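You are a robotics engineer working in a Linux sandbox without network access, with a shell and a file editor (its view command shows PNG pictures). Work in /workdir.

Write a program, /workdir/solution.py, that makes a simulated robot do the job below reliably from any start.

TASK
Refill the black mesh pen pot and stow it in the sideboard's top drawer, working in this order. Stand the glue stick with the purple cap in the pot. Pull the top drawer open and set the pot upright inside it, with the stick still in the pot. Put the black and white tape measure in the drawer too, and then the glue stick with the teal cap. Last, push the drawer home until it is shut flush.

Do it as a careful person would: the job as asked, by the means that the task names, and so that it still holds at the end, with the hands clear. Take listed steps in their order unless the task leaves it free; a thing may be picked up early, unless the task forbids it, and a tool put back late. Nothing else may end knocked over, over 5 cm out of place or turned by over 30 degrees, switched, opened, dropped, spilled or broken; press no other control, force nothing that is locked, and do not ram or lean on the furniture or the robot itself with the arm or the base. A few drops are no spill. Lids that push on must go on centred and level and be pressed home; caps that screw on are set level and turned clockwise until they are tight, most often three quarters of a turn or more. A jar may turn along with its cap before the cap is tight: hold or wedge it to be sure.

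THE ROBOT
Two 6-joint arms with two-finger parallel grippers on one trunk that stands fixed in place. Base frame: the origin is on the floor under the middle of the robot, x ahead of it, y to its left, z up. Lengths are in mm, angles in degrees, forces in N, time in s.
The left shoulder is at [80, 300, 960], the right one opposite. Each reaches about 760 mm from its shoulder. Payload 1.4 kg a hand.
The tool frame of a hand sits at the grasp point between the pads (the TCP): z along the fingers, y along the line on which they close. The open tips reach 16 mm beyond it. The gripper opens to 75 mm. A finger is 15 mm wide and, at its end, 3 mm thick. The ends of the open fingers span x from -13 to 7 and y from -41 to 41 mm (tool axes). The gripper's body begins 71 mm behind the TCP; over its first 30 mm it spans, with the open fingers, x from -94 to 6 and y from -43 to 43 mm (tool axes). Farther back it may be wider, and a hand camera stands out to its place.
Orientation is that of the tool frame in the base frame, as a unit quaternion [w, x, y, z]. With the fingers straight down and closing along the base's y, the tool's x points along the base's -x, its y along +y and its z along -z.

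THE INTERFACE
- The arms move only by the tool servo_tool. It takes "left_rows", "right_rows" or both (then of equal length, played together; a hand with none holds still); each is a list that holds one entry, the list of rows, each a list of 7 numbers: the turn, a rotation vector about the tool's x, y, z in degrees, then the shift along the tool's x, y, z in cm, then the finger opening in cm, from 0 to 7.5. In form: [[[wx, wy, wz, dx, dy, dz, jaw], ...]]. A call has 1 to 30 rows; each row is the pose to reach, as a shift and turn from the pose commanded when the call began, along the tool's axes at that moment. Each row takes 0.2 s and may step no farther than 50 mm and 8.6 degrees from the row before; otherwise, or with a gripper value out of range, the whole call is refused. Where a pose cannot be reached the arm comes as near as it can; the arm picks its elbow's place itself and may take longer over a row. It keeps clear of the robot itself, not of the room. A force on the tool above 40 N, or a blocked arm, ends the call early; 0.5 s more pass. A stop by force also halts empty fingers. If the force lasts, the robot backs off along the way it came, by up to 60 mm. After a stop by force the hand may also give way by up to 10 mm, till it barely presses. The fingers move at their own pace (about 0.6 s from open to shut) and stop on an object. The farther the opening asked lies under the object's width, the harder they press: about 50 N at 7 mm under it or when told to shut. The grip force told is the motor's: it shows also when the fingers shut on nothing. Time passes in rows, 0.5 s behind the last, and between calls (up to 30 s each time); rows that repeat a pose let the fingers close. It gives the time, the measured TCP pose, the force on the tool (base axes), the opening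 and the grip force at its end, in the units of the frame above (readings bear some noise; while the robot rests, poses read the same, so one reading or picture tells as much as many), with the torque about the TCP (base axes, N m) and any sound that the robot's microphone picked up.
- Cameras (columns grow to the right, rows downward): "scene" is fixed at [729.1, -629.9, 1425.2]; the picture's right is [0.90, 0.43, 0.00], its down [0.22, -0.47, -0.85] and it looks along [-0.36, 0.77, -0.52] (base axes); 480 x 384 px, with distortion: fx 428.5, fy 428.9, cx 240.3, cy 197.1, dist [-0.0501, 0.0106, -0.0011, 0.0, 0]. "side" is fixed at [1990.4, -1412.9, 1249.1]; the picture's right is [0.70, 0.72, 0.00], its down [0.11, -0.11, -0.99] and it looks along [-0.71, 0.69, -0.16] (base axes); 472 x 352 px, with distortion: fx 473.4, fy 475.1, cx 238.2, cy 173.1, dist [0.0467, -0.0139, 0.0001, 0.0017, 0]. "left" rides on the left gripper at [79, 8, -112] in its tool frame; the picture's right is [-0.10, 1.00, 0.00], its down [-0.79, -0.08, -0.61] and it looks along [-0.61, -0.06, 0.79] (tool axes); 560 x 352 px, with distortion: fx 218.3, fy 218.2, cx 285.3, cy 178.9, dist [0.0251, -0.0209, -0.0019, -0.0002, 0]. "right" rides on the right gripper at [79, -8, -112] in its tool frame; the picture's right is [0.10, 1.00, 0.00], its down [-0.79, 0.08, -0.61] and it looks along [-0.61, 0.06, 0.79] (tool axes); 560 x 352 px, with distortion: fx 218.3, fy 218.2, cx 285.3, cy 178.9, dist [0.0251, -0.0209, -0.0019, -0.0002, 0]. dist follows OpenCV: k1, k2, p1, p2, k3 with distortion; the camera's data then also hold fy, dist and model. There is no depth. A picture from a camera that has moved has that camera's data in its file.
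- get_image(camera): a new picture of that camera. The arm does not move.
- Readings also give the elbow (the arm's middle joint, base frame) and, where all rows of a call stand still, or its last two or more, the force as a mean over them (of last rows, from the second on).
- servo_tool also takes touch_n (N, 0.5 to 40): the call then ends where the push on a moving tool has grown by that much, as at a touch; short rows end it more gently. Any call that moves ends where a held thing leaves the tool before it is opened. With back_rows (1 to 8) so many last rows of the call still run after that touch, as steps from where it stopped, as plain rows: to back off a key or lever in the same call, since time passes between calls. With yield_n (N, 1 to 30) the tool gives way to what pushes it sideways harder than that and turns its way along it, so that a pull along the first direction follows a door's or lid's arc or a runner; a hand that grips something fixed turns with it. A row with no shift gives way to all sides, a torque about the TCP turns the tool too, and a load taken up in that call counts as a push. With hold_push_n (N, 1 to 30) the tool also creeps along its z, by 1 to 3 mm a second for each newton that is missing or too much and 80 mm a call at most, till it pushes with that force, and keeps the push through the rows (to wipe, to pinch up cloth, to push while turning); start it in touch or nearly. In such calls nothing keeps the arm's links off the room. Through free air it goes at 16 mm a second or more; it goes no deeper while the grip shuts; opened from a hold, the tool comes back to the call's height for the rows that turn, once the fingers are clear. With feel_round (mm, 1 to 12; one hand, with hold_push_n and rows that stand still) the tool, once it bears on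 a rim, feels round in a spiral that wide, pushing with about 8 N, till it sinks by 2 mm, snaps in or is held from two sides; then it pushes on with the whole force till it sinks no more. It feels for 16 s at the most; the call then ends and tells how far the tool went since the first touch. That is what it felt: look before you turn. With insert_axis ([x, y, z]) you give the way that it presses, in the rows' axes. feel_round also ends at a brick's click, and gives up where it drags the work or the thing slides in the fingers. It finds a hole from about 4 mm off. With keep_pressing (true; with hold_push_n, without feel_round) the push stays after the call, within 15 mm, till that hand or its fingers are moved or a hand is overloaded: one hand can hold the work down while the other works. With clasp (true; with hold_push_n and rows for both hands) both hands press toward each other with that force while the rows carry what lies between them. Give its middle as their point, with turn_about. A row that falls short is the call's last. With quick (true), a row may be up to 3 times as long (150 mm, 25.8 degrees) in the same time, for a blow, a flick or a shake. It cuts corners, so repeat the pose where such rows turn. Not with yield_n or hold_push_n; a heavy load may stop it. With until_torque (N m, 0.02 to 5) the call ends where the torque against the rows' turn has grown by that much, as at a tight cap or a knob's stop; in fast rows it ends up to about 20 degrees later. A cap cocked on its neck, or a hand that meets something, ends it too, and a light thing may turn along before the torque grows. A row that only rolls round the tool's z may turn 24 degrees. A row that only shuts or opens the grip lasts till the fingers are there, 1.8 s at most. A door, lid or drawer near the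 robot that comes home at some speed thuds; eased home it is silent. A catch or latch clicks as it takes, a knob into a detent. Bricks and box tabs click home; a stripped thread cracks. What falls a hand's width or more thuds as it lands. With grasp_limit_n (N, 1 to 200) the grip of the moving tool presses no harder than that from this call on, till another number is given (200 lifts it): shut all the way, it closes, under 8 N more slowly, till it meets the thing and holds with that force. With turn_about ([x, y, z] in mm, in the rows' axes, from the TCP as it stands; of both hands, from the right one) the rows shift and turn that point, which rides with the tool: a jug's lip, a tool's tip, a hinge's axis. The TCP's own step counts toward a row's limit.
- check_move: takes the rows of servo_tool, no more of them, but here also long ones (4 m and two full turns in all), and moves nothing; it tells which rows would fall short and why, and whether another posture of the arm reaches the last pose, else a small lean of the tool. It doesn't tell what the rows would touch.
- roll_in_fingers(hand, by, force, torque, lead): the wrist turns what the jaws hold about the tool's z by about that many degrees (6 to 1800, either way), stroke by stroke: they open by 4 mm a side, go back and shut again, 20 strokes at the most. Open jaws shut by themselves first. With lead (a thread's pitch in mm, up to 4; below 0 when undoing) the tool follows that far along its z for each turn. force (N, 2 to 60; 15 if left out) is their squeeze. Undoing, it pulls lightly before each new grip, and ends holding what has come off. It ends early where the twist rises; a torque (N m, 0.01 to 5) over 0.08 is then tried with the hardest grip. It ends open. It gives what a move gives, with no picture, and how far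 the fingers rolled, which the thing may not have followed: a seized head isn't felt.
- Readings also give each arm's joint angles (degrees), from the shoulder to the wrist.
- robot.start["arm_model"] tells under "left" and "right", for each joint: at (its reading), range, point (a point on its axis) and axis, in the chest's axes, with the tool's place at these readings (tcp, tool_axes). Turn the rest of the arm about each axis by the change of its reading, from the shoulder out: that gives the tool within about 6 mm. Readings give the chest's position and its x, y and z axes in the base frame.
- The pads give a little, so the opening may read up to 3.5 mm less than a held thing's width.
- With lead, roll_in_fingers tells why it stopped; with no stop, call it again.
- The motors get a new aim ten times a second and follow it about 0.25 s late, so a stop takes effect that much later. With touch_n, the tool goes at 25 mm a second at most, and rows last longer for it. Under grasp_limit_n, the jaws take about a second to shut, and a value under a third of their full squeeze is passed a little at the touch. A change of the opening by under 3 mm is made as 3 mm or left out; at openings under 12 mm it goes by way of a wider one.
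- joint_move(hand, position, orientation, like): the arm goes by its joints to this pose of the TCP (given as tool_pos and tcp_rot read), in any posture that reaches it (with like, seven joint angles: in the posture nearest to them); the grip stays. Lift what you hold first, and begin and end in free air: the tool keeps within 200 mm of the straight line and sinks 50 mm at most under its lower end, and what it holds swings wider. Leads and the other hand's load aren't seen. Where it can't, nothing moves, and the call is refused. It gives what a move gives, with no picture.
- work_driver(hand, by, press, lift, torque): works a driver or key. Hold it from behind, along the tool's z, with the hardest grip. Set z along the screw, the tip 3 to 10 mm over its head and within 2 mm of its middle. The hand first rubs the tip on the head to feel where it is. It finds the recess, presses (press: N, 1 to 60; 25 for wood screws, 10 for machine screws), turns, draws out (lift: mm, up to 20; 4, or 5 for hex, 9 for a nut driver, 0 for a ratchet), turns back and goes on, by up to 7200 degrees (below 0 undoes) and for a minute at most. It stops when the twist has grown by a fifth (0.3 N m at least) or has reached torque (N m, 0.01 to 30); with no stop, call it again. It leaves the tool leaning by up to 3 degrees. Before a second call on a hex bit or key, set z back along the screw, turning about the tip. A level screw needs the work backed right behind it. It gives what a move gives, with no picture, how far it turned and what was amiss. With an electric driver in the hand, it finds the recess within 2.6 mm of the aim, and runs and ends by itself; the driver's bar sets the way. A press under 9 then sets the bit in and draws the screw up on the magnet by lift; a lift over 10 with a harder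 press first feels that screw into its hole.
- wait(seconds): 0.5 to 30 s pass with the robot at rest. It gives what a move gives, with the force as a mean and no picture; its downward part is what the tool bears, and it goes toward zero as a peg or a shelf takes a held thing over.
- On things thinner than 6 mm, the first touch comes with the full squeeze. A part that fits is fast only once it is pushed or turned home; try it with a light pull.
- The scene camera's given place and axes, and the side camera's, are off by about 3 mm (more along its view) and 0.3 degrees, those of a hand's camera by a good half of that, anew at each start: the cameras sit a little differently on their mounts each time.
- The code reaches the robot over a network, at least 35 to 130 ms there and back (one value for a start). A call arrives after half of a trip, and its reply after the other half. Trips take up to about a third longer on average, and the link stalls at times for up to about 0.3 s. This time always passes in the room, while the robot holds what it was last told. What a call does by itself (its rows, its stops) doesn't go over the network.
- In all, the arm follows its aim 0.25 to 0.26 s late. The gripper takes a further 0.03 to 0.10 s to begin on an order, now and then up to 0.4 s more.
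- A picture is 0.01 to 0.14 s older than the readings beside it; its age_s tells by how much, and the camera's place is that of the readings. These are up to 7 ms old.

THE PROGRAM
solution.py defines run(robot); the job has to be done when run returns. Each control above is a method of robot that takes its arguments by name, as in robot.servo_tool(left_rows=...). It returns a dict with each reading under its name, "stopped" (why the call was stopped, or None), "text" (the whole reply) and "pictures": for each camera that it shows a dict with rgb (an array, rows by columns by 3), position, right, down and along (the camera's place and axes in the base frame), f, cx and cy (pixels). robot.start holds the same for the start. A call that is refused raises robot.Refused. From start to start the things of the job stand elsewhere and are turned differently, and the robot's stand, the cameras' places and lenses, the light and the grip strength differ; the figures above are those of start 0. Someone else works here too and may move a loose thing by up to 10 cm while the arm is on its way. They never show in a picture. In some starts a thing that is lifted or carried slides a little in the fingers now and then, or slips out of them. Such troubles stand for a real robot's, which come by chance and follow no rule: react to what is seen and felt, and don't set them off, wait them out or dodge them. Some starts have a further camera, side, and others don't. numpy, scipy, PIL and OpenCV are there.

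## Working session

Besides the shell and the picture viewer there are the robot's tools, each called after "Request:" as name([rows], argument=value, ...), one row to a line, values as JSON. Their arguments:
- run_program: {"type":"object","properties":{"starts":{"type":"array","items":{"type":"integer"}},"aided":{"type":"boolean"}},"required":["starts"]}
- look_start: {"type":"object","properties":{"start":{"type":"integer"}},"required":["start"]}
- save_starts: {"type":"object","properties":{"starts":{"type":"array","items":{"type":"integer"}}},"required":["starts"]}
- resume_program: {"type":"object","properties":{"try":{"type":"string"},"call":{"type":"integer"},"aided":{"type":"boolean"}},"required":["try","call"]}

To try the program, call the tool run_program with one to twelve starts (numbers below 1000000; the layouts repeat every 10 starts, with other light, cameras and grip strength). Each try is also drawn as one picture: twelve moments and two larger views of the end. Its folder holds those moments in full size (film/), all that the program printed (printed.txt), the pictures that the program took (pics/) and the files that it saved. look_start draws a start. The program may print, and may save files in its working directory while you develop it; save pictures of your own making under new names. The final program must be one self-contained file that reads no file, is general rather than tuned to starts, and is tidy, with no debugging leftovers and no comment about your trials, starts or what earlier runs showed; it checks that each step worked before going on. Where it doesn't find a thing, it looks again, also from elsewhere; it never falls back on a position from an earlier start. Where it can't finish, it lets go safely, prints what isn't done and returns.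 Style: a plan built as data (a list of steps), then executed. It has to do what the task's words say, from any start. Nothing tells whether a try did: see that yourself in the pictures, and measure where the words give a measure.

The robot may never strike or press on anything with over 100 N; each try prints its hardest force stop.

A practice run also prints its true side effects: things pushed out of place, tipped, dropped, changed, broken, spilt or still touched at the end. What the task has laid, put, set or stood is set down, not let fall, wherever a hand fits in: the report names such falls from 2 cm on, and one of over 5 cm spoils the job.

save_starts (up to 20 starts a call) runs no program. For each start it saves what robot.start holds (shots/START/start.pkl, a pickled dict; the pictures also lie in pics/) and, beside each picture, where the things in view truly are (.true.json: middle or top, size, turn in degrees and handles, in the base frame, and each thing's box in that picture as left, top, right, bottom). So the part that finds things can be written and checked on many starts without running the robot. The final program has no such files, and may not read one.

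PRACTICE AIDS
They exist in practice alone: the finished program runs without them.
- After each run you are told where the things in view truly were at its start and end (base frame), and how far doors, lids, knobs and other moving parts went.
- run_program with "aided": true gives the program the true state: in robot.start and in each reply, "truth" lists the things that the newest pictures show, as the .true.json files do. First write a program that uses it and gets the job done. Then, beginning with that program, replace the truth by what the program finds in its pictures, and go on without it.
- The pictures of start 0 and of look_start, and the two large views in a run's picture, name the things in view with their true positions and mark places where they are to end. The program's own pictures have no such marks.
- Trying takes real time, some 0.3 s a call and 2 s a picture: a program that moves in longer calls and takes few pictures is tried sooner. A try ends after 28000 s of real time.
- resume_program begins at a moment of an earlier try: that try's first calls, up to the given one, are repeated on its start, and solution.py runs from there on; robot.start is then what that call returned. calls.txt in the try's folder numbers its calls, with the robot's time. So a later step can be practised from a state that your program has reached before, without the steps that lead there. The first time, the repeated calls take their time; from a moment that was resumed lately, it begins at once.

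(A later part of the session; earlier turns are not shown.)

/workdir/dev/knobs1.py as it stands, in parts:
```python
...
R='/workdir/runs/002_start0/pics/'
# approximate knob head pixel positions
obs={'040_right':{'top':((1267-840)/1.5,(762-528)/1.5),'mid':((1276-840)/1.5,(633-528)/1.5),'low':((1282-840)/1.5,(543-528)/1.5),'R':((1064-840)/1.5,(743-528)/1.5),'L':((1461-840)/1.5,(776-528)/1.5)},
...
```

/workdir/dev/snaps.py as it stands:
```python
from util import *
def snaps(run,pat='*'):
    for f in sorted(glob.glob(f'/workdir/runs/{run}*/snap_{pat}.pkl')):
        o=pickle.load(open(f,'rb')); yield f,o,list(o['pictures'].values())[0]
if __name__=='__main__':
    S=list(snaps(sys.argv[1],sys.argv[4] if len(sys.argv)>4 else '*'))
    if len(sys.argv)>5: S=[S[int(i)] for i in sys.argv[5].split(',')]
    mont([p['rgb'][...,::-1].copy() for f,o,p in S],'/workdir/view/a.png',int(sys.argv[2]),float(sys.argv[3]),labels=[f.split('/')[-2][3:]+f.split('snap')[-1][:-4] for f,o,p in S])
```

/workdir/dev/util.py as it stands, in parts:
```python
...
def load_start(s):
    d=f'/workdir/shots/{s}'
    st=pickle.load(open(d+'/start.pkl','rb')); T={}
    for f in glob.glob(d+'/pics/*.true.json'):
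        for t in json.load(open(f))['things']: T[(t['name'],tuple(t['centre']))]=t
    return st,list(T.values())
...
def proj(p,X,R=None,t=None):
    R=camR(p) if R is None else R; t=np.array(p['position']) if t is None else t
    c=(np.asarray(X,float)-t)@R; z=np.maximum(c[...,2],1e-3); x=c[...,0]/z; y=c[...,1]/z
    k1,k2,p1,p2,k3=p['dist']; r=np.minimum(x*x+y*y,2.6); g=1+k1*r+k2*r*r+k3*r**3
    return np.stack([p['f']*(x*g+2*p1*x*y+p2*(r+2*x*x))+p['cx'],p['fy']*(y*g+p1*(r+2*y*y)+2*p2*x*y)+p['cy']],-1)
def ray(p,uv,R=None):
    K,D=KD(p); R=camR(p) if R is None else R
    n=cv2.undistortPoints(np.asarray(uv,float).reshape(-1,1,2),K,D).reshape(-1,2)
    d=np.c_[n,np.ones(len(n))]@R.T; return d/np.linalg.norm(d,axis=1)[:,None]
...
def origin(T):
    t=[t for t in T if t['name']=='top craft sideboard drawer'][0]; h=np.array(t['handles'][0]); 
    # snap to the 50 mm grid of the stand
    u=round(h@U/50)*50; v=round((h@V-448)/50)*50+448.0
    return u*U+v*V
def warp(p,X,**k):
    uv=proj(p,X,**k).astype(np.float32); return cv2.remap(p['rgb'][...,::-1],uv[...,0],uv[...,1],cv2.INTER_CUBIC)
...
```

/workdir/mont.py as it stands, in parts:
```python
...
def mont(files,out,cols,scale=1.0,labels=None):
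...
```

View /workdir/view/a.png

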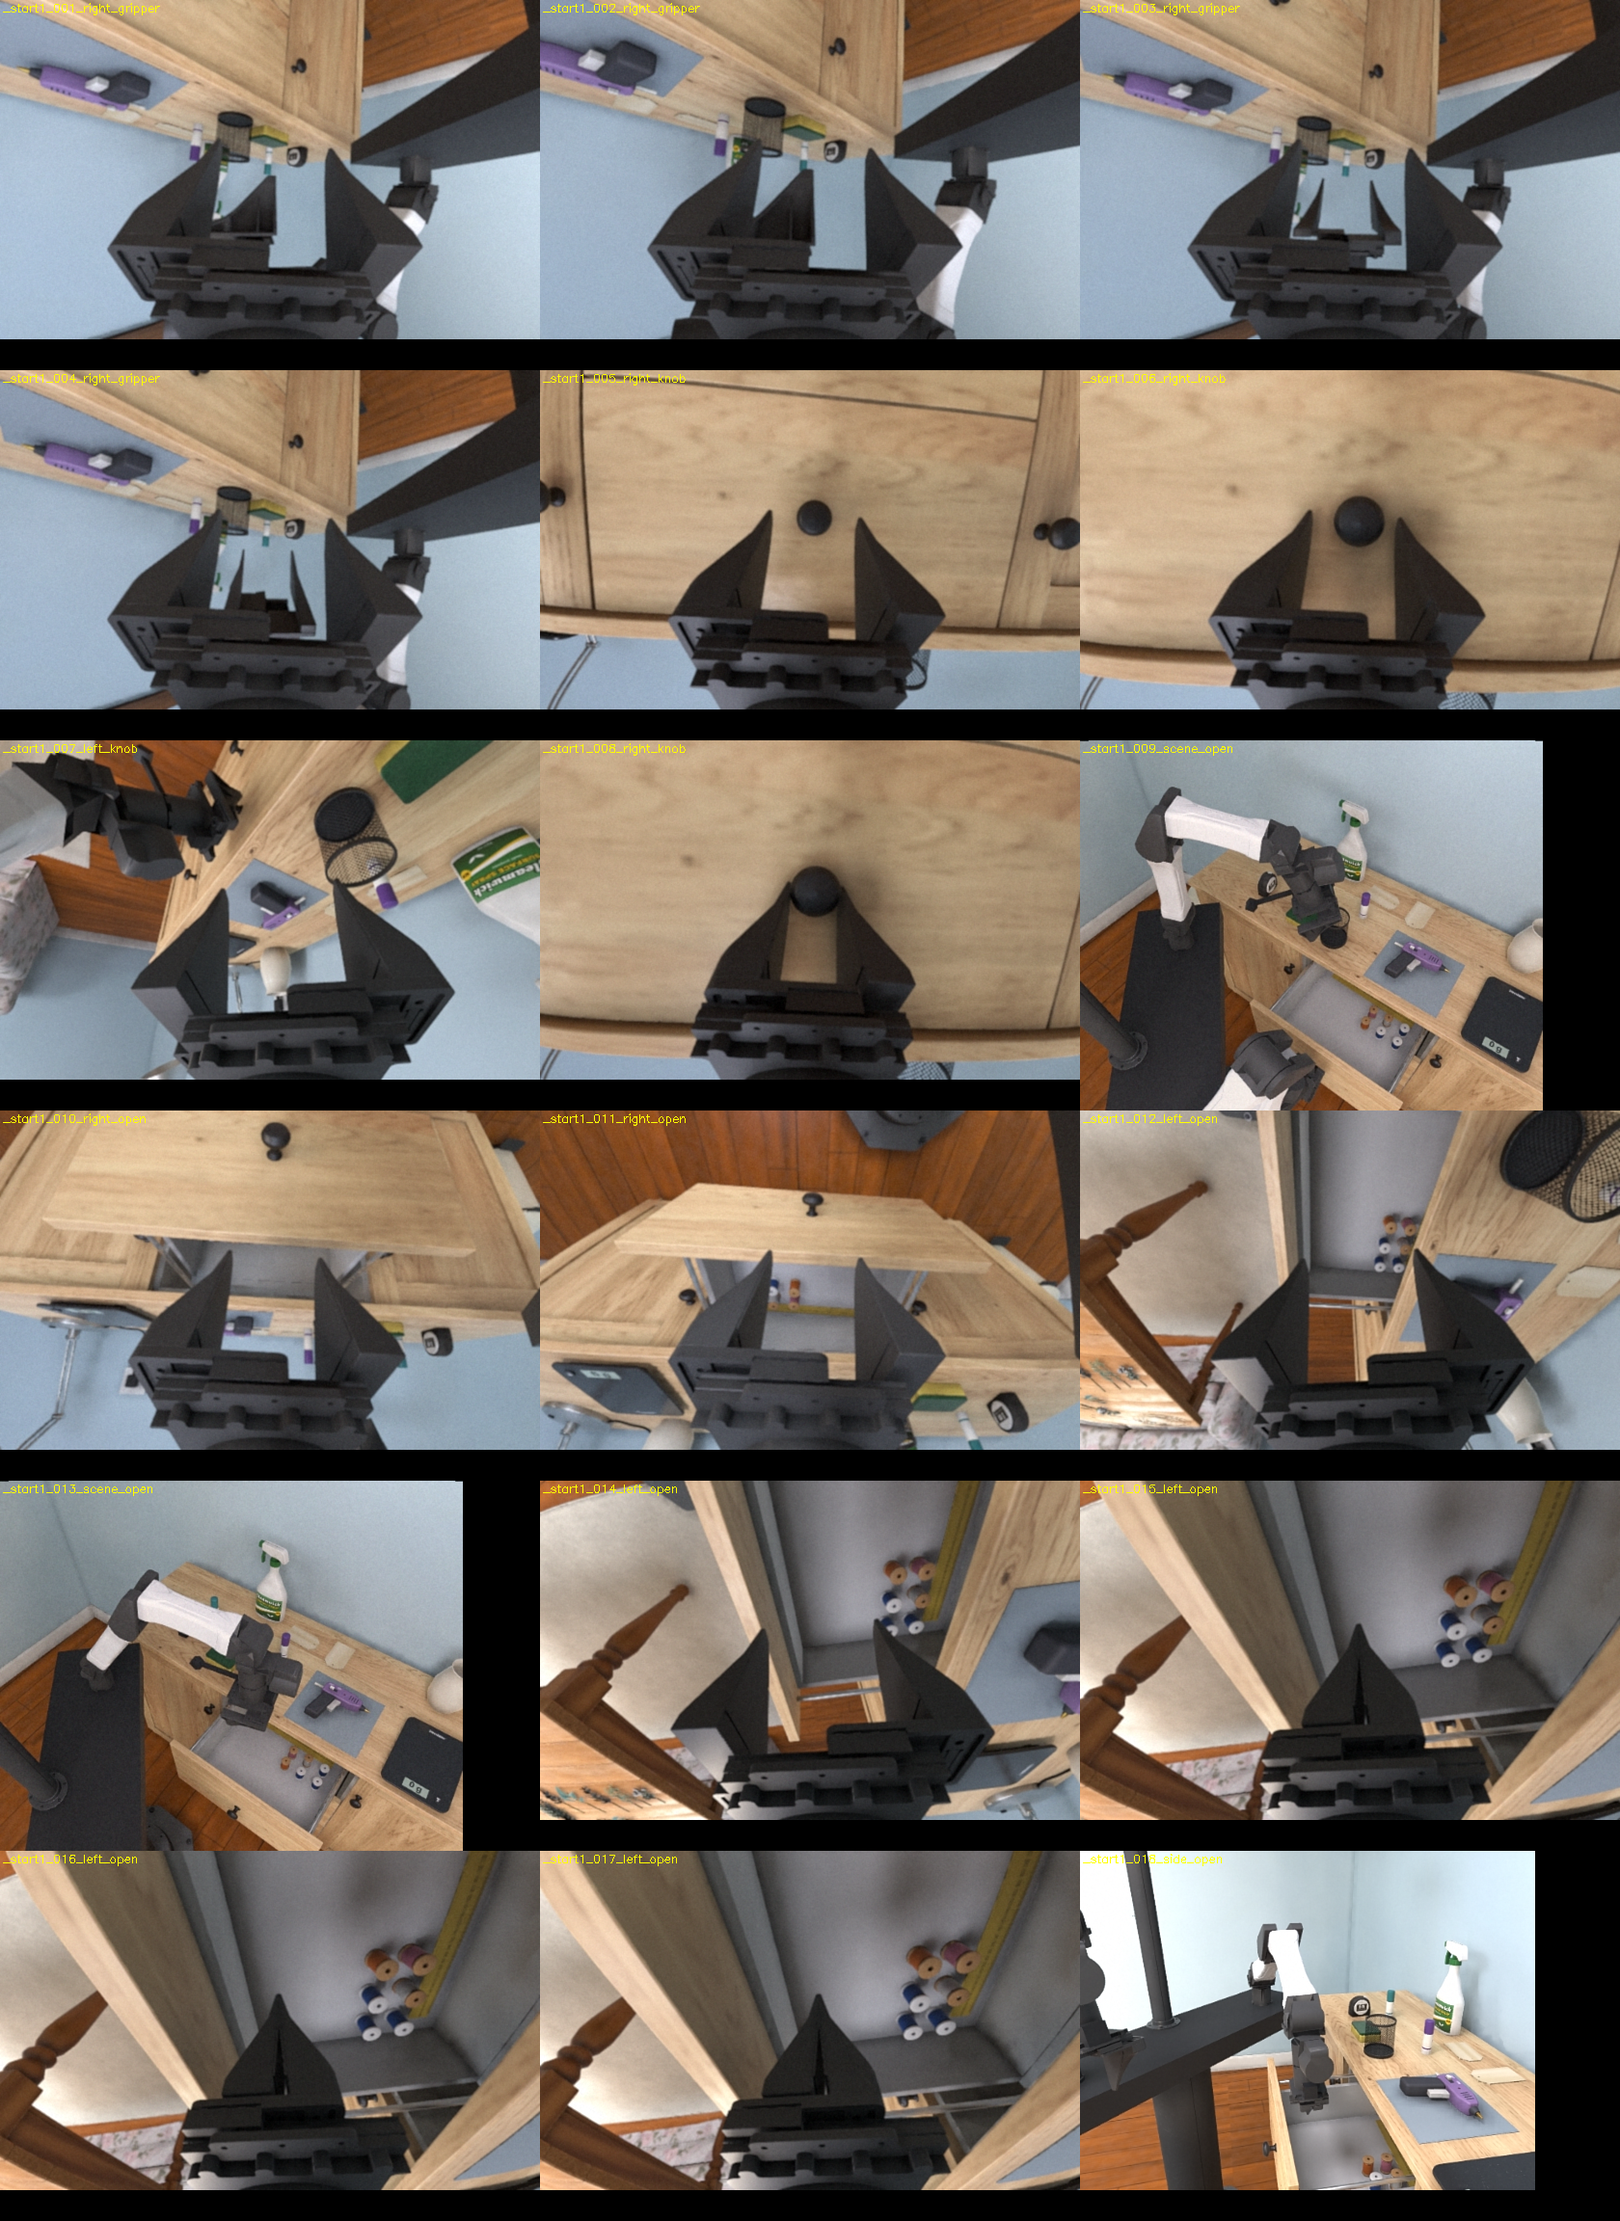

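```bash
cd /workdir/dev; cat > g1.py <<'E'
from snaps import *
S=list(snaps('003'))
ims=[]
for i in (1,2):
    f,o,p=S[i]; a=o['arms']['left']
    im=(255*(p['rgb'][...,::-1]/255.)**.6).astype(np.uint8)
    # rectify onto the left tool's plane
    s,z=np.meshgrid(np.arange(-110,110,.4),np.arange(-130,40,.4))
    if i==1: X=a['p']+s[...,None]*a['R'][:,0]+z[...,None]*a['R'][:,2]-40*a['R'][:,1]
    else: X=a['p']+s[...,None]*a['R'][:,1]+z[...,None]*a['R'][:,2]-10*a['R'][:,0]
    q=dict(p); q['rgb']=im[...,::-1]; w=warp(q,X)
    for k in range(-100,110,20): cv2.line(w,(int((k+110)/.4),0),(int((k+110)/.4),425),(0,200,200),1); cv2.putText(w,str(k),(int((k+110)/.4),420),0,.35,(0,0,255))
    for k in range(-120,40,20): cv2.line(w,(0,int((k+130)/.4)),(550,int((k+130)/.4)),(0,200,200),1); cv2.putText(w,str(k),(0,int((k+130)/.4)),0,.35,(0,0,255))
    ims.append(w)
f,o,p=S[6]; ims.append(cv2.resize((255*(p['rgb'][0:140,0:280,::-1]/255.)**.6).astype(np.uint8),None,fx=2,fy=2,interpolation=cv2.INTER_CUBIC))
f,o,p=S[12]; ims.append(cv2.resize(p['rgb'][190:384,160:400,::-1],None,fx=2.3,fy=2.3,interpolation=cv2.INTER_CUBIC))
mont(ims,'/workdir/view/a.png',2)
print([t for t in S[-1][1]['truth'] if 'drawer' in t['name'] or 'spool' in t['name'] or 'ruler' in t['name']])
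E
python3 g1.py
```

```text
[{'name': 'top craft sideboard drawer', 'centre': [481.0, 57.0, 630.0], 'handles': [[371.0, -53.0, 660.0]], 'moves': 'slides', 'axis': [-0.71, -0.71, 0.0], 'now': 223.4, 'shut_open': [0.0, 308.0]}, {'name': 'top craft sideboard drawer inside', 'top': [522.0, 98.0, 576.0], 'size': [371.0, 319.0], 'yaw': -45.0}, {'name': 'thread spool', 'centre': [563.0, 95.0, 597.0], 'size': [28.0, 28.0, 43.0], 'yaw': -46.0, 'tilt': 0, 'foot_top_z': [575.0, 618.0]}, {'name': 'thread spool', 'centre': [600.0, 56.0, 597.0], 'size': [28.0, 28.0, 43.0], 'yaw': -48.0, 'tilt': 0, 'foot_top_z': [575.0, 618.0]}, {'name': 'thread spool', 'centre': [596.0, 128.0, 597.0], 'size': [28.0, 28.0, 43.0], 'yaw': -42.0, 'tilt': 0, 'foot_top_z': [575.0, 618.0]}, {'name': 'thread spool', 'centre': [640.0, 16.0, 597.0], 'size': [28.0, 28.0, 43.0], 'yaw': -45.0, 'tilt': 0, 'foot_top_z': [575.0, 618.0]}, {'name': 'thread spool', 'centre': [635.0, 94.0, 597.0], 'size': [28.0, 28.0, 43.0], 'yaw': -43.0, 'tilt': 0, 'foot_top_z': [575.0, 618.0]}, {'name': 'thread spool', 'centre': [674.0, 53.0, 597.0], 'size': [28.0, 28.0, 43.0], 'yaw': -45.0, 'tilt': 0, 'foot_top_z': [575.0, 618.0]}, {'name': 'ruler', 'centre': [612.0, 188.0, 577.0], 'size': [312.0, 34.0, 3.0], 'yaw': -47.0, 'tilt': 0, 'foot_top_z': [575.0, 578.0]}]
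```

View /workdir/view/a.png

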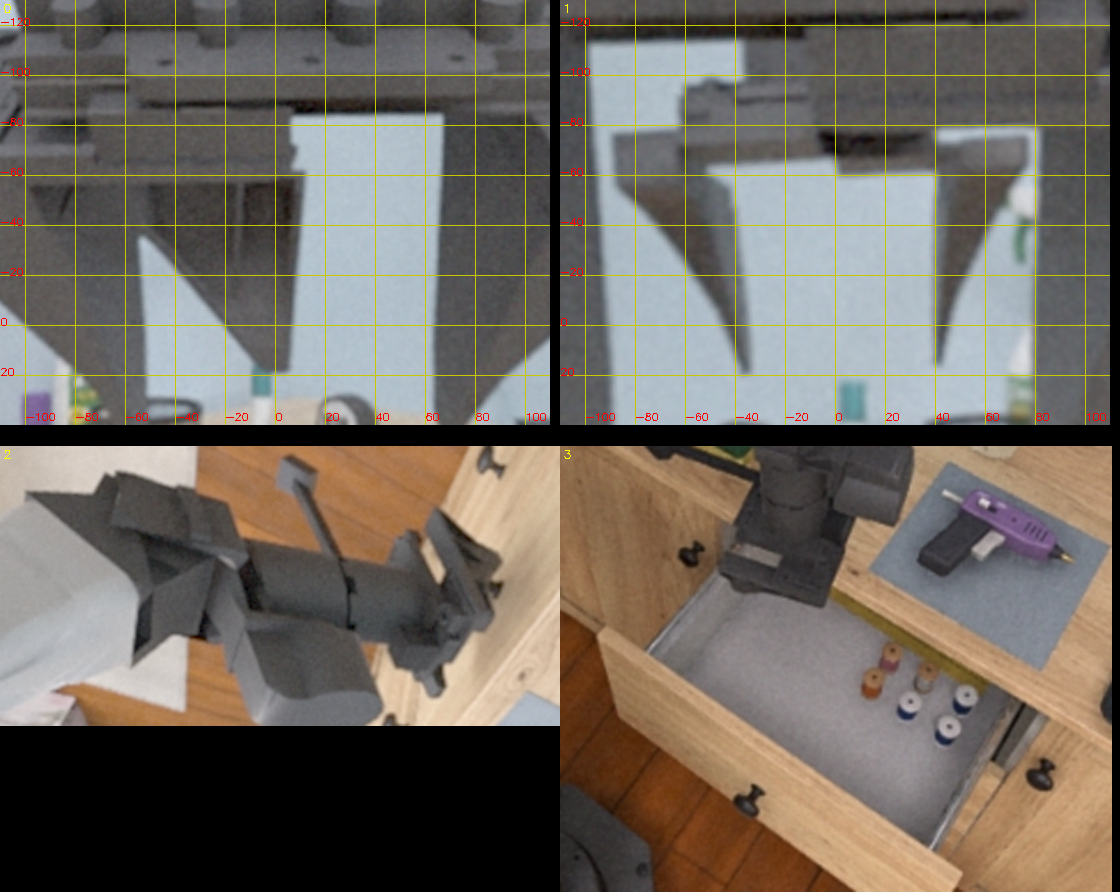

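```bash
cd /workdir/dev; cat > g2.py <<'E'
from snaps import *
def tri(obs):
    A=np.zeros((3,3)); b=np.zeros(3)
    for p,uv in obs:
        d=ray(p,[uv])[0]; M=np.eye(3)-np.outer(d,d); A+=M; b+=M@p['position']
    X=np.linalg.solve(A,b); return X,[np.round(proj(p,X)-uv,1) for p,uv in obs]
sc=lambda s:load_start(s)[0]['pictures']['scene']
print('trunk corner',tri([(sc(1),(147,171)),(sc(5),(146,145)),(sc(9),(289,137)),(sc(7),(175,154)),(sc(2),(209,150)),(sc(6),(158,297))]))
S=list(snaps('003')); st,T=load_start(1); o=origin(T)
def grid(w,x0,y0,sc_,sx=1,sy=-1,step=50):
    H,W=w.shape[:2]
    for k in range(-1000,1500,step):
        c=int((k-x0)*sx/sc_); r=int((k-y0)*sy/sc_)
        if 0<=c<W: cv2.line(w,(c,H-8),(c,H),(0,255,255),1); cv2.putText(w,str(k),(c,H-10),0,.35,(0,255,255))
        if 0<=r<H: cv2.line(w,(0,r),(8,r),(0,255,255),1); cv2.putText(w,str(k),(10,r),0,.35,(0,255,255))
    return w
ims=[]
# side view: plane u=-190 (left wall of the drawer)
p=S[-1][2]; v,z=np.meshgrid(np.arange(-300,100,.8),np.arange(850,500,-.8))
ims.append(grid(warp(p,o-192*U+v[...,None]*V+z[...,None]*Z),-300,850,.8))
p=S[12][2]; u,z=np.meshgrid(np.arange(-280,280,1.),np.arange(850,450,-1.))
ims.append(grid(warp(p,o+u[...,None]*U+(28-223.4)*V+z[...,None]*Z),-280,850,1.))
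# bottle, plane through its middle
for s in (5,10):
    st,T=load_start(s); oo=origin(T); p=st['pictures']['scene']; u,z=np.meshgrid(np.arange(-400,-140,.7),np.arange(1100,780,-.7))
    ims.append(grid(warp(p,oo+u[...,None]*U+362*V+z[...,None]*Z),-400,1100,.7))
p=S[13][2]; v,z=np.meshgrid(np.arange(-300,100,.8),np.arange(850,500,-.8))
ims.append(grid(warp(p,o+192*U+v[...,None]*V+z[...,None]*Z),-300,850,.8))
st,T=load_start(5); oo=origin(T); p=st['pictures']['scene']; u,z=np.meshgrid(np.arange(-400,400,1.5),np.arange(850,250,-1.5))
ims.append(grid(warp(p,oo+u[...,None]*U+28*V+z[...,None]*Z),-400,850,1.5,step=100))
mont(ims,'/workdir/view/a.png',3)
E
python3 g2.py
```

```text
trunk corner (array([160.98810771, 432.05011118, 852.99717294]), [array([-0.9, -3.4]), array([-0.6,  1.1]), array([ 0.2, -0.2]), array([-1.8, -1.3]), array([0.8, 5.3]), array([-0.6, -2.3])])
```

View /workdir/view/a.png

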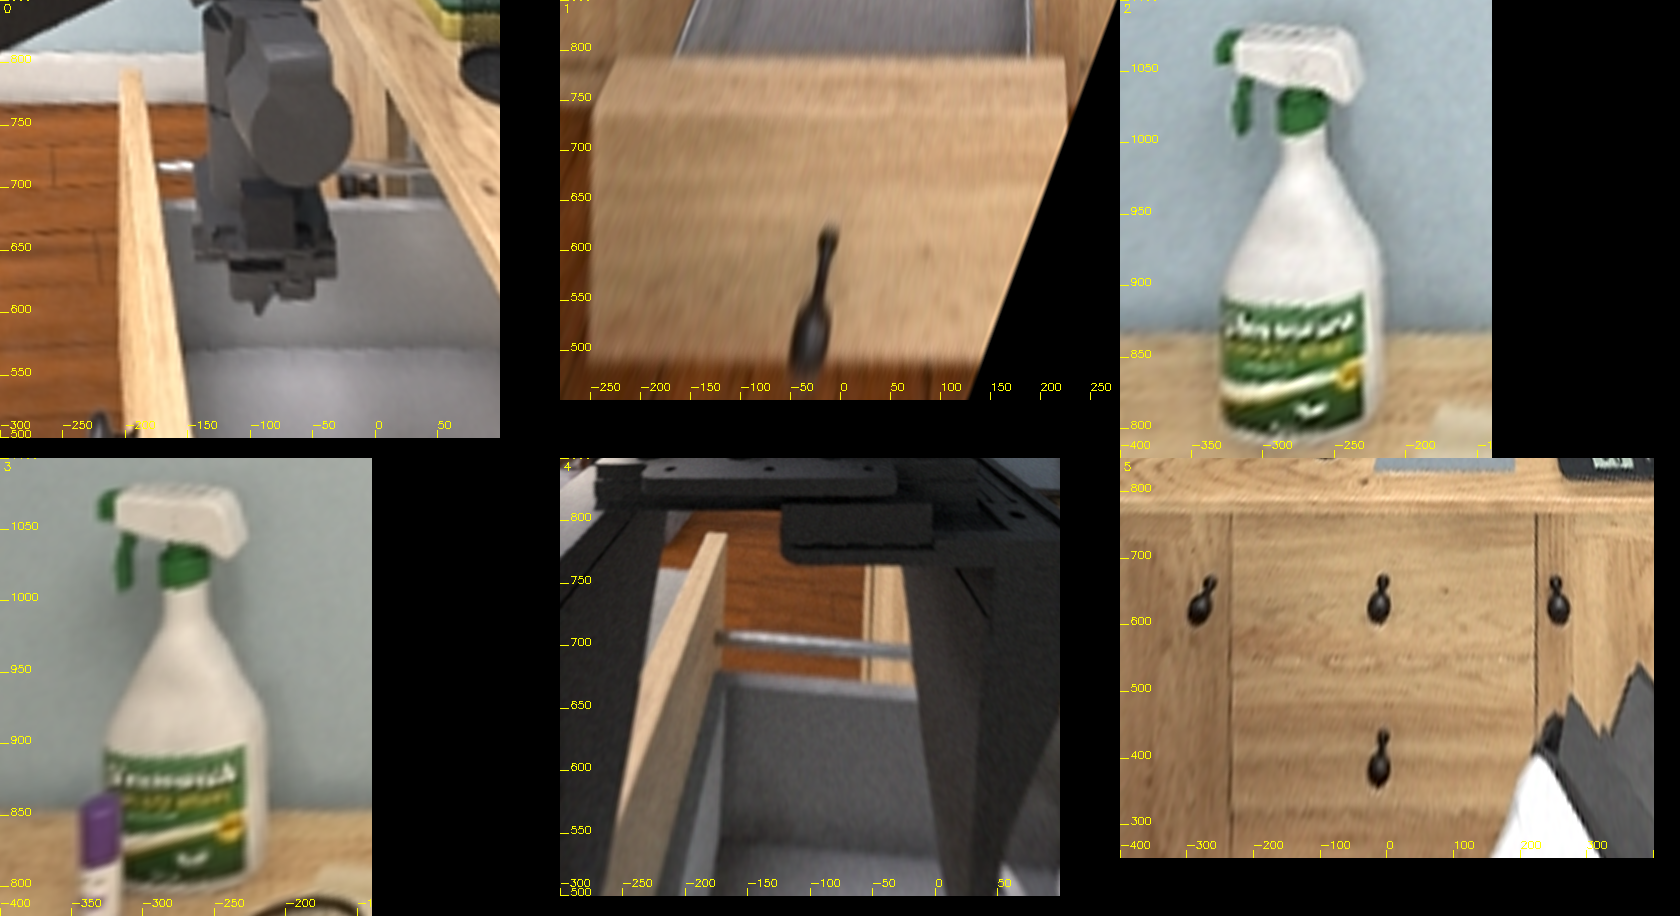

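```bash
cd /workdir; cat > dev/p_motion.py <<'E'
import itertools
from collections import namedtuple
from dataclasses import dataclass, field

import cv2
import numpy as np
from scipy.optimize import least_squares
from scipy.spatial.transform import Rotation

UP = np.array([0.0, 0.0, 1.0])

# The sideboard, in its own axes: u to the right along its front, v into it and z up,
# from the floor under the knob of the shut top drawer.
TOP_Z, TOP_U, TOP_V = 800.0, 695.0, (10.0, 430.0)
KNOB_Z, KNOB_WIDTH = 660.0, 34.0
FLOOR_Z, INSIDE_U, INSIDE_V = 576.0, 185.0, (54.0, 373.0)

STICK_R, STICK_H = 12.4, 97.0
POT_R, POT_H, POT_FLOOR = 39.0, 98.0, 4.0
TAPE_SIZE = (72.0, 32.0, 67.0)


class Trouble(Exception):
    """A step did not work out."""


def heading_vector(degrees):
    return np.array([np.cos(np.radians(degrees)), np.sin(np.radians(degrees)), 0.0])


def wrap(degrees):
    return (degrees + 180.0) % 360.0 - 180.0


def pose(position, heading, lean):
    """A hand pose with a level closing line: x, y, z, heading, and lean from straight down."""
    return np.array([*position, heading, lean], float)


def shifted(p, shift):
    return np.r_[p[:3] + shift, p[3:]]


def tool_axes(poses):
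    """The tool's axes, as the columns of a matrix, for one pose or many."""
    h, l = np.radians(poses[..., 3]), np.radians(poses[..., 4])
    x = np.stack([-np.cos(l) * np.cos(h), -np.cos(l) * np.sin(h), -np.sin(l)], -1)
    y = np.stack([-np.sin(h), np.cos(h), 0 * h], -1)
    return np.stack([x, y, np.cross(x, y)], -1)


def line(start, end, step=20.0, turn=5.0):
    """Poses on the way from start to end, without the start."""
    count = np.ceil(max(np.linalg.norm(end[:3] - start[:3]) / step, np.abs(end[3:] - start[3:]).max() / turn, 1))
    return start + np.arange(1, count + 1)[:, None] / count * (end - start)


class Arm:
    """Reach and shape of one arm."""

    WRIST = np.array([43.9, 0.0, 166.3])
    UPPER, FORE, LINK, SHOULDER, CRANK = 264.0, 252.3, 74.0, 20.0, 13.75
    LOW = np.array([-148.0, -88.0, 25.0, -88.0, 2.0, -118.0])
    HIGH = np.array([173.0, 118.0, 175.0, 88.0, 178.0, 118.0])

    def __init__(self, side):
        self.sign = 1.0 if side == "left" else -1.0
        self.base = np.array([60.0, 300.0 * self.sign, 960.0])

    def azimuth(self, point):
        return np.degrees(np.arctan2(point[1] - self.base[1], point[0] - self.base[0]))

    def solve(self, poses):
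        """For each pose, the degrees left to the nearest joint limit, and spheres round the links."""
        axes = tool_axes(poses)
        wrist = poses[:, :3] - axes @ self.WRIST - self.base
        swing = np.arctan2(wrist[:, 1], wrist[:, 0])
        out = np.stack([np.cos(swing), np.sin(swing), 0 * swing], -1)
        x, z = axes[..., 0], axes[..., 2]
        sideways = np.arcsin(np.clip(np.cross(out, z)[:, 2], -1, 1))
        pitch = np.arctan2((z * out).sum(-1), z[:, 2]) % (2 * np.pi)
        hinge = -np.cos(pitch)[:, None] * out + np.sin(pitch)[:, None] * UP
        roll = np.arctan2((np.cross(x, hinge) * z).sum(-1), -(hinge * x).sum(-1))
        r = np.hypot(wrist[:, 0], wrist[:, 1]) - self.SHOULDER - self.LINK * np.sin(pitch)
        h = wrist[:, 2] - self.LINK * np.cos(pitch)
        span = np.hypot(r, h)
        a, b = self.UPPER, self.FORE
        lift = np.arctan2(r, h) - np.arccos(np.clip((a * a + span ** 2 - b * b) / (2 * a * span), -1, 1))
        bend = np.arccos(np.clip((span ** 2 - a * a - b * b) / (2 * a * b), -1, 1)) + np.radians(self.CRANK)
        joints = np.degrees(np.stack(
            [-self.sign * swing, lift, bend, pitch - lift - bend, np.pi / 2 + sideways, roll], -1))
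        spare = np.minimum(joints - self.LOW, self.HIGH - joints).min(-1) - np.maximum(span - a - b, 0)
        shoulder = self.base + self.SHOULDER * out
        elbow = shoulder + a * (np.sin(lift)[:, None] * out + np.cos(lift)[:, None] * UP)
        joint = shoulder + r[:, None] * out + h[:, None] * UP
        links = [self.base + wrist + 65 * hinge] + [joint + t * (elbow - joint) for t in (0, 0.25, 0.5, 0.75, 1)]
        return spare, np.stack(links, 1), np.array([42.0, 50.0, 45.0, 45.0, 45.0, 55.0])

    def spheres(self, opening):
        """Spheres (x, y, z, radius) round the fingers and round the rest of the hand, in tool axes."""
        finger = [(-2, 2, 8, 9), (-16, 4, -10, 13), (0, 4, -10, 8), (-5, 11, -35, 13), (-35, 11, -38, 15)]
        knuckle = [(-10, 21, -66, 17), (-44, 21, -66, 17), (-76, 21, -76, 17)]
        fingers, body = ([(x, s * (opening / 2 + y), z, r) for x, y, z, r in part for s in (-1, 1)]
                         for part in (finger, knuckle))
        body += [(x, y, -90, 25) for x in (-20, -68) for y in (-25, 25)]
        body += [(-44, 0, -125, 36), (-44, 0, -166, 40), (82, 8 * self.sign, -116, 22), (40, 0, -125, 12)]
        return np.array(fingers, float), np.array(body, float)


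def solid(centre, yaw, half, z_range, rounding=0.0):
    """An upright box with rounded corners; with no half widths it is a cylinder."""
    return [centre[0], centre[1], np.radians(yaw), half[0], half[1], rounding, *z_range]


def distance(points, solids):
    """Signed distance from each point to the nearest of the solids."""
    nearest = np.full(points.shape[:-1], np.inf)
    for x, y, yaw, half_a, half_b, rounding, low, high in solids:
        dx, dy = points[..., 0] - x, points[..., 1] - y
        a = np.abs(dx * np.cos(yaw) + dy * np.sin(yaw)) - half_a
        b = np.abs(dy * np.cos(yaw) - dx * np.sin(yaw)) - half_b
        flat = np.hypot(np.maximum(a, 0), np.maximum(b, 0)) + np.minimum(np.maximum(a, b), 0) - rounding
        tall = np.maximum(low - points[..., 2], points[..., 2] - high)
        gap = np.hypot(np.maximum(flat, 0), np.maximum(tall, 0)) + np.minimum(np.maximum(flat, tall), 0)
        nearest = np.minimum(nearest, gap)
    return nearest


@dataclass
class Sideboard:
    origin: np.ndarray
    yaw: float
    pulled: float = 0.0

    @property
    def u(self):
        return heading_vector(self.yaw)

    @property
    def v(self):
        return heading_vector(self.yaw + 90)

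    def point(self, u, v, z):
        return self.origin + np.multiply.outer(u, self.u) + np.multiply.outer(v, self.v) + np.multiply.outer(z, UP)

    def local(self, points):
        return (points - self.origin) @ np.stack([self.u, self.v, UP], 1)

    def box(self, us, vs, zs):
        centre = self.point(np.mean(us), np.mean(vs), 0.0)
        return solid(centre, self.yaw, (np.ptp(us) / 2, np.ptp(vs) / 2), zs)

    def solids(self):
        """The carcass with the wall behind it, and the drawer's front, knob, rim and rails."""
        out = self.pulled
        parts = [self.box((-TOP_U, TOP_U), TOP_V, (775, TOP_Z)),
                 self.box((-3000, 3000), (TOP_V[1] + 5, 900), (0, 3000)),
                 self.box((-228, 228), (22 - out, 42 - out), (543, 777)),
                 self.box((-17, 17), (-8 - out, 22 - out), (643, 677)),
                 self.box((-200, 200), (42 - out, INSIDE_V[0] - out), (543, 690)),
                 self.box((-TOP_U, TOP_U), (22, TOP_V[1]), (0, 543))]
        for s in (-1, 1):
            parts += [self.box((s * INSIDE_U, s * 200), (42 - out, 22), (543, 722)),
                      self.box((s * 200, s * TOP_U), (22, TOP_V[1]), (0, 775))]
        return parts


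TRUNK = solid((30, 0), 0, (131, 432), (790, 860))


class Hand:
    """Drives one hand through poses and keeps its readings."""

    def __init__(self, robot, side):
        self.robot, self.side, self.arm = robot, side, Arm(side)
        self.read(robot.start)
        self.jaw = self.width
        self.take_reading_as_aim()

    def read(self, reply):
        w, x, y, z = reply[self.side + "_tcp_rot"]
        self.axes = Rotation.from_quat([x, y, z, w]).as_matrix()
        self.position = np.array(reply[self.side + "_tool_pos"], float)
        self.force = np.array(reply[self.side + "_ft_force"], float)
        self.width = reply[self.side + "_grip_width"]
        self.reply = reply

    def take_reading_as_aim(self):
        heading = np.degrees(np.arctan2(-self.axes[0, 1], self.axes[1, 1]))
        lean = np.degrees(np.arctan2(self.axes[:, 2] @ heading_vector(heading), -self.axes[2, 2]))
        self.aim, self.aim_axes = self.unwound(pose(self.position, heading, lean)), self.axes

    def unwound(self, p):
        """The pose with its heading within half a turn of the arm's direction."""
        azimuth = self.arm.azimuth(p)
        return pose(p[:3], azimuth + wrap(p[3] - azimuth), p[4])

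    def play(self, poses):
        """Runs through the poses, one a row. Tells whether the hand got through unstopped."""
        for chunk in np.array_split(poses, np.ceil(len(poses) / 30)):
            turns = Rotation.from_matrix(self.aim_axes.T @ tool_axes(chunk)).as_rotvec(degrees=True)
            shifts = (chunk[:, :3] - self.aim[:3]) @ self.aim_axes / 10
            rows = np.c_[turns, shifts, np.full(len(chunk), self.jaw / 10)].tolist()
            reply = self.robot.servo_tool(**{self.side + "_rows": [rows]})
            self.read(reply)
            self.aim, self.aim_axes = chunk[-1].copy(), tool_axes(chunk[-1])
            DBG.move(self, len(rows))
            if reply["stopped"] or np.linalg.norm(self.position - self.aim[:3]) > 40:
                self.take_reading_as_aim()
                return False
        return True

    def move(self, *waypoints, speed=180.0):
        """Goes through the waypoints at so many mm a second, starting and ending gently."""
        knots = np.array([self.aim, *waypoints])
        legs = np.diff(knots, axis=0)
        rows = np.maximum(np.linalg.norm(legs[:, :3], axis=1) / (0.2 * speed),
                          np.linalg.norm(legs[:, 3:], axis=1) / min(6.5, speed / 20))
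        marks = np.r_[0, np.cumsum(rows + 1e-6)]
        count = int(np.ceil(marks[-1])) + (2 if marks[-1] > 1 else 0)
        pace = np.minimum(1.0, np.minimum(np.arange(1, count + 1), np.arange(count, 0, -1)) * 0.35)
        times = np.cumsum(pace) / pace.sum() * marks[-1]
        poses = np.stack([np.interp(times, marks, column) for column in knots.T], 1)
        return self.play(np.vstack([poses, poses[-1]]))

    def settle(self, goal, speed=60.0, within=2.5):
        """Goes to the goal and takes out what the soft joints leave short of it."""
        done = self.move(goal, speed=speed)
        for _ in range(2):
            short = goal[:3] - self.position
            if not done or np.linalg.norm(short) < within or np.linalg.norm(short) > 15:
                break
            done = self.move(shifted(self.aim, short))
        return done and np.linalg.norm(goal[:3] - self.position) < 10

    def grip(self, opening):
        self.jaw = opening
        return self.play(np.tile(self.aim, (4, 1)))
E
cat > dev/dbg.py <<'E'
import pickle, time
class Dbg:
    def __init__(s): s.n=0; s.tag=''; s.hands={}; s.truth={}; s.quiet=False
    def move(s,h,n):
        if s.quiet: return
        o=h.reply
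        extra={k:o[k] for k in o if not k.startswith(('left','right','chest','text','truth','pictures','clock','stopped'))}
        r=lambda a:' '.join('%.1f'%x for x in a)
        print(f"  {h.side[0]} t={o['clock']} n={n} aim {r(h.aim)} | err {r(h.position-h.aim[:3])} | F {r(h.force)} | w {h.width} gf {o[h.side+'_grasp_force']}",o['stopped'] or '',extra or '')
    def snap(s,o,cam,tag):
        s.n+=1; o=dict(o)
        o['arms']={k:dict(p=a.position,R=a.axes,q=a.reply[k+'_joint angles'],width=a.width,aim=a.aim) for k,a in s.hands.items()}
        pickle.dump(o,open(f'snap_{s.n:03d}_{cam}_{tag.replace(" ","-")}.pkl','wb'))
        print(f'  snap {s.n} {cam} {tag}')
DBG=Dbg()
E
cat > dev/e3.py <<'E'
class World:
    def __init__(s): s.things={}
    def solids(s,skip=()):
        out=s.board.solids()+[TRUNK]
        for n,(p,yaw) in s.things.items():
            if n in skip: continue
            z=p[2]
            if 'stick' in n: out.append(solid(p,0,(0,0),(z,z+97),12.5))
            if n=='pot': out.append(solid(p,0,(0,0),(z,z+102),40))
            if n=='tape': out.append(solid(p,yaw,(36,16),(z,z+67)))
            if n=='bottle':
                out+= [solid(p,yaw,(27,0),(z,z+135),29),solid(p,yaw,(18,0),(z,z+160),24),solid(p,yaw,(0,0),(z,z+200),24),solid(p,yaw,(42,0),(z+195,z+275),19)]
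        return out
def margins(hand,poses,opening,solids,load=None):
    spare,links,lr=hand.arm.solve(poses)
    f,b=hand.arm.spheres(opening); S=np.vstack([f,b]+([load] if load is not None else []))
    pts=poses[:,None,:3]+np.einsum('nij,kj->nki',tool_axes(poses),S[:,:3])
    gap=np.minimum((distance(pts,solids)-S[:,3]).min(1),(distance(links,solids)-lr).min(1))
    return spare,gap
def merit(hand,ways,opening,solids,load=None):
    n,k=ways.shape[:2]
    sp,gap=margins(hand,ways.reshape(-1,5),opening,solids,load)
    sp,gap=sp.reshape(n,k).min(1),gap.reshape(n,k).min(1)
    return np.minimum(gap,30)+np.minimum(sp,12)-100*(sp<3)-100*(gap<3),sp,gap
GRIP={'purple stick':(88,50),'teal stick':(88,50),'pot':(92,24),'tape':(50,62)}
def load_of(name,g,centre):
    A=tool_axes(g)
    if 'stick' in name: pts=[(centre+[0,0,z],13) for z in (13,38,62,85)]
    if name=='pot': pts=[(centre+26*heading_vector(a)+[0,0,z],15) for a in range(0,360,45) for z in (15,50,85)]
    if name=='tape': pts=[(centre+a*heading_vector(g[3])+[0,0,z],18) for a in (-19,0,19) for z in (18,50)]
    return np.array([[*((p-g[:3])@A),r] for p,r in pts])
def look_pose(g): return shifted(g,55*UP-1.2*max(g[4],0)*heading_vector(g[3]))
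def plan_drop(W,L,name,lean,side):
    h,op=GRIP[name]; b=W.board; ways=[];pref=[]
    want={'pot':(70,150),'tape':(-40,185),'teal stick':(-50,120)}[name]
    for u in range(-130,131,20):
        for v in range(100,221,15):
            c=b.point(u,v-b.pulled,FLOOR_Z); az=L.arm.azimuth(c)
            for dh in (-30,-15,0,15,30):
                g=pose(c+h*UP+side*POT_R*heading_vector(az+dh+90),az+dh,lean)
                ways.append([shifted(g,z*UP) for z in (0,50,100,150,200,260)]); pref.append(-.05*np.hypot(u-want[0],v-want[1])-.03*abs(dh))
    ways=np.array(ways); g=ways[0,0]
    load=load_of(name,g,g[:3]-h*UP-side*POT_R*heading_vector(g[3]+90))
    m,sp,gap=merit(L,ways,{'pot':22,'tape':46}.get(name,38),W.solids([name]+(['purple stick'] if name=='pot' else [])),load); k=np.argmax(m+pref)
    return m[k]+pref[k],ways[k,0],sp[k],gap[k]
def plan_pot(W,L,lean):
    c=W.things['pot'][0]+(88+POT_FLOOR)*UP; az=L.arm.azimuth(c); hs=np.arange(-90,91,10)
    ways=np.array([[shifted(pose(c,az+d,lean),z*UP) for z in (0,60,115)] for d in hs])
    m,sp,gap=merit(L,ways,34,W.solids(['pot','purple stick'])); m=m-.05*abs(hs); k=np.argmax(m)
    return m[k],ways[k,0],sp[k],gap[k]
def plan_pick(W,L,name):
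    c,yaw=W.things[name]; h,op=GRIP[name]; az=L.arm.azimuth(c); best=None
    heads=[az+wrap(yaw+k-az) for k in (0,180)] if name=='tape' else az+np.arange(-100,101,10)
    for side in ((-1,1) if name=='pot' else (0,)):
      for lean in range(0,56,5):
        gs=[pose(c+h*UP+side*POT_R*heading_vector(a+90),a,lean) for a in heads]
        ways=np.array([[g,shifted(g,30*UP),look_pose(g),shifted(g,70*UP),shifted(g,120*UP-30*heading_vector(az))] for g in gs])
        m,sp,gap=merit(L,ways,op,W.solids([name]+(['purple stick'] if name=='pot' else []))); m=m-.05*abs(np.array(heads)-az)-.2*abs(lean-20); k=np.argmax(m)
        if m[k]<-50 and best is not None: continue
        d=plan_pot(W,L,lean) if name=='purple stick' else plan_drop(W,L,name,lean,side)
        if best is None or m[k]+d[0]>best[0]: best=(m[k]+d[0],gs[k],side,sp[k],gap[k],d)
    print('plan',name,np.round(best[1],0),'side',best[2],'spare %.0f gap %.0f'%best[3:5],'drop',np.round(best[5][1]),'spare %.0f gap %.0f'%best[5][2:])
    return best[1],best[2]
def travel(W,hand,goal,skip=(),load=None,speed=180):
    s=hand.aim; best=None; sol=W.solids(skip)
    for z in (0,940,980,1020,1060):
        for back in (0,40,100):
            via=[] if z==0 else [pose([*(p[:2]-back*heading_vector(hand.arm.azimuth(p))[:2]),max(z,p[2])],p[3],p[4] if load is not None else max(p[4],15)) for p in (s,goal)]
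            pts=[s]+via+[goal]; way=np.vstack([line(a,b) for a,b in zip(pts,pts[1:])])
            sp,gap=margins(hand,way,hand.width,sol,load); far=np.minimum(np.linalg.norm(way[:,:3]-s[:3],axis=1),np.linalg.norm(way[:,:3]-goal[:3],axis=1))
            m=min((gap+np.maximum(0,25-.4*far)).min(),30)+min(sp.min(),6)-100*(sp.min()<1)-.1*len(way)
            if best is None or m>best[0]: best=(m,via,sp.min(),gap.min())
    print('travel via',[np.round(v) for v in best[1]],'spare %.0f gap %.0f'%best[2:])
    return hand.move(*best[1],goal,speed=speed)
def run(robot):
    L,R=Hand(robot,'left'),Hand(robot,'right'); DBG.hands=dict(left=L,right=R); W=World(); TR={}
    def update(o):
        for t in o['truth']:
            n=t['name']; c=np.array(t.get('centre',[0,0,0]))
            if n=='glue stick':
                if len([k for k in TR if 'stick' in k])<2: n='teal stick' if 'purple stick' in TR else 'purple stick'
                else: n=min(('purple stick','teal stick'),key=lambda k:np.linalg.norm(np.array(TR[k]['centre'])-c)) if not (hold[0] and np.linalg.norm(c-L.position)<70) else (hold[0] if 'stick' in hold[0] else 'purple stick')
            n={'pen pot':'pot','tape measure':'tape','spray bottle':'bottle'}.get(n,n)
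            if n in TR and n in GRIP and n!=hold[0] and np.linalg.norm(np.array(TR[n]['centre'])-c)>5: print('MOVED',n,TR[n]['centre'],t)
            TR[n]=t
            if n in GRIP or n=='bottle': W.things[n]=(np.array([c[0],c[1],t['foot_top_z'][0]]),t['yaw'])
    def snap(cam,tag):
        if cam not in robot.start['pictures']: return
        o=robot.get_image(camera=cam); DBG.snap(o,cam,tag); update(o); return o
    def tell(n): print('   TRUE',n,TR[n]['centre'],'tilt',TR[n].get('tilt'),TR[n].get('foot_top_z'),'rel',np.round(np.array(TR[n]['centre'])-L.position,1))
    hold=[None]; update(robot.start)
    knob=np.array(TR['top craft sideboard drawer']['handles'][0]); W.board=b=Sideboard(knob*[1,1,0],-45.)
    L.move(pose([*L.aim[:2],1000],L.aim[3],10))
    L.move(pose([230,450,1080],35,25)); snap('left','survey')
    L.move(pose([290,330,1080],5,25)); snap('left','survey')
    R.move(pose([300,-250,900],45,25)); snap('right','front'); snap('scene','survey'); snap('side','survey')
    R.move(pose([250,-380,950],0,20))
    def pick(name):
        for attempt in range(3):
            g,side=plan_pick(W,L,name); c=W.things[name][0].copy(); L.jaw=GRIP[name][1]
            travel(W,L,look_pose(g)); snap('left','look '+name)
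            if np.linalg.norm(W.things[name][0]-c)>5: continue
            L.settle(shifted(g,35*UP)); snap('left','over '+name)
            if np.linalg.norm(W.things[name][0]-c)>5: continue
            L.settle(g,speed=50); snap('left','at '+name); tell(name)
            if np.linalg.norm(W.things[name][0]-c)>8: L.move(shifted(g,60*UP)); continue
            hold[0]=name; L.grip(0); snap('left','shut '+name); tell(name); w=L.width
            zg=L.position[2]-c[2]; load=load_of(name,g,c)
            L.move(shifted(g,25*UP),speed=50); snap('left','lifted '+name); tell(name)
            L.move(shifted(g,70*UP),shifted(g,120*UP-30*heading_vector(L.arm.azimuth(c))),speed=100); snap('left','high '+name); tell(name)
            if L.width>w-2: return g,side,load,zg
            print('LOST',name); hold[0]=None; snap('scene','lost'); tell(name); raise SystemExit
    def lower(g,name,release):
        L.settle(shifted(g,20*UP),speed=70); snap('left','low '+name); tell(name)
        a=L.aim.copy()
        for k in range(1,9):
            L.move(shifted(a,-4*k*UP))
        snap('left','down '+name); tell(name)
        L.move(shifted(L.aim,4*UP))
        L.grip(release); hold[0]=None; snap('left','released '+name); tell(name)
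        L.move(shifted(L.aim,60*UP),speed=60); snap('left','left '+name); tell(name)
    name='purple stick'
    g,side,load,zg=pick(name)
    for k in range(3):
        c=W.things['pot'][0].copy(); d=plan_pot(W,L,g[4])[1]
        travel(W,L,shifted(d,120*UP-60*heading_vector(d[3])),[name],load,120); snap('left','pot ahead'); tell(name)
        if np.linalg.norm(W.things['pot'][0]-c)>5: continue
        L.settle(shifted(d,115*UP)); snap('left','pot under'); tell(name)
        if np.linalg.norm(W.things['pot'][0]-c)<5: break
    d[2]=800+POT_FLOOR+zg; lower(d,name,L.width+8)
    travel(W,L,pose([250,400,1080],25,25)); snap('left','survey'); snap('scene','survey')
    at=lambda v,z,lean:pose(b.point(0,v,z),45,lean)
    R.jaw=60; travel(W,R,at(-220,760,45)); snap('right','front')
    R.settle(at(-70,668,58),speed=120); snap('right','knob')
    R.settle(at(-2,664,58),speed=50); snap('right','at knob'); R.grip(0); snap('right','held knob')
    z=R.aim[2]; D=max(d for d in range(100,305,5) if R.arm.solve(at(-d,z,52)[None])[0][0]>2); print('pull',D)
    R.move(at(-30,z,58),speed=40); R.move(at(-D,z,52),speed=80); snap('right','pulled'); print(TR['top craft sideboard drawer'])
    R.move(pose(R.position,*R.aim[3:])); R.grip(60); b.pulled=TR['top craft sideboard drawer']['now']
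    R.move(shifted(R.aim,45*UP-8*b.v),pose(b.point(0,-b.pulled-40,800),45,45),pose([280,-330,900],10,25)); snap('scene','open')
    travel(W,L,pose(b.point(-150,150-b.pulled,930),-40,10)); o=snap('left','drawer'); print([(t['name'],np.round(b.local(np.array(t['centre']))+[0,b.pulled,0])) for t in o['truth'] if t.get('centre',[0,0,999])[2]<650])
    for name in ('pot','tape','teal stick'):
        g,side,load,zg=pick(name); d=plan_drop(W,L,name,g[4],side)[1]; d[2]=FLOOR_Z+zg
        travel(W,L,shifted(d,260*UP),[name]+(['purple stick'] if name=='pot' else []),load,120); snap('left','drawer '+name); tell(name)
        lower(d,name,L.width+(12 if name=='pot' else 14)); L.move(shifted(d,260*UP)); snap('left','placed '+name)
    travel(W,L,pose([250,400,1080],25,25)); snap('left','survey'); snap('scene','survey')
    D=b.pulled; R.move(pose(b.point(0,-D-40,800),45,45),at(-D-12,710,52)); snap('right','knob open')
    R.settle(at(-D-2,664,52),speed=50); snap('right','at knob open'); R.grip(0); z=R.aim[2]
    R.move(at(-30,z,58),speed=60)
    for v in range(-10,26,5): R.move(at(v,z,58),speed=25); snap('right','push'); print(TR['top craft sideboard drawer']['now'],b.local(R.position))
    R.move(pose(R.position,*R.aim[3:])); R.grip(60); R.move(at(-70,668,58),speed=60); snap('right','knob'); R.move(at(-220,760,45)); snap('scene','end')
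E
cat dev/dbg.py dev/p_motion.py dev/e3.py > solution.py
```

```text
(no output)
```

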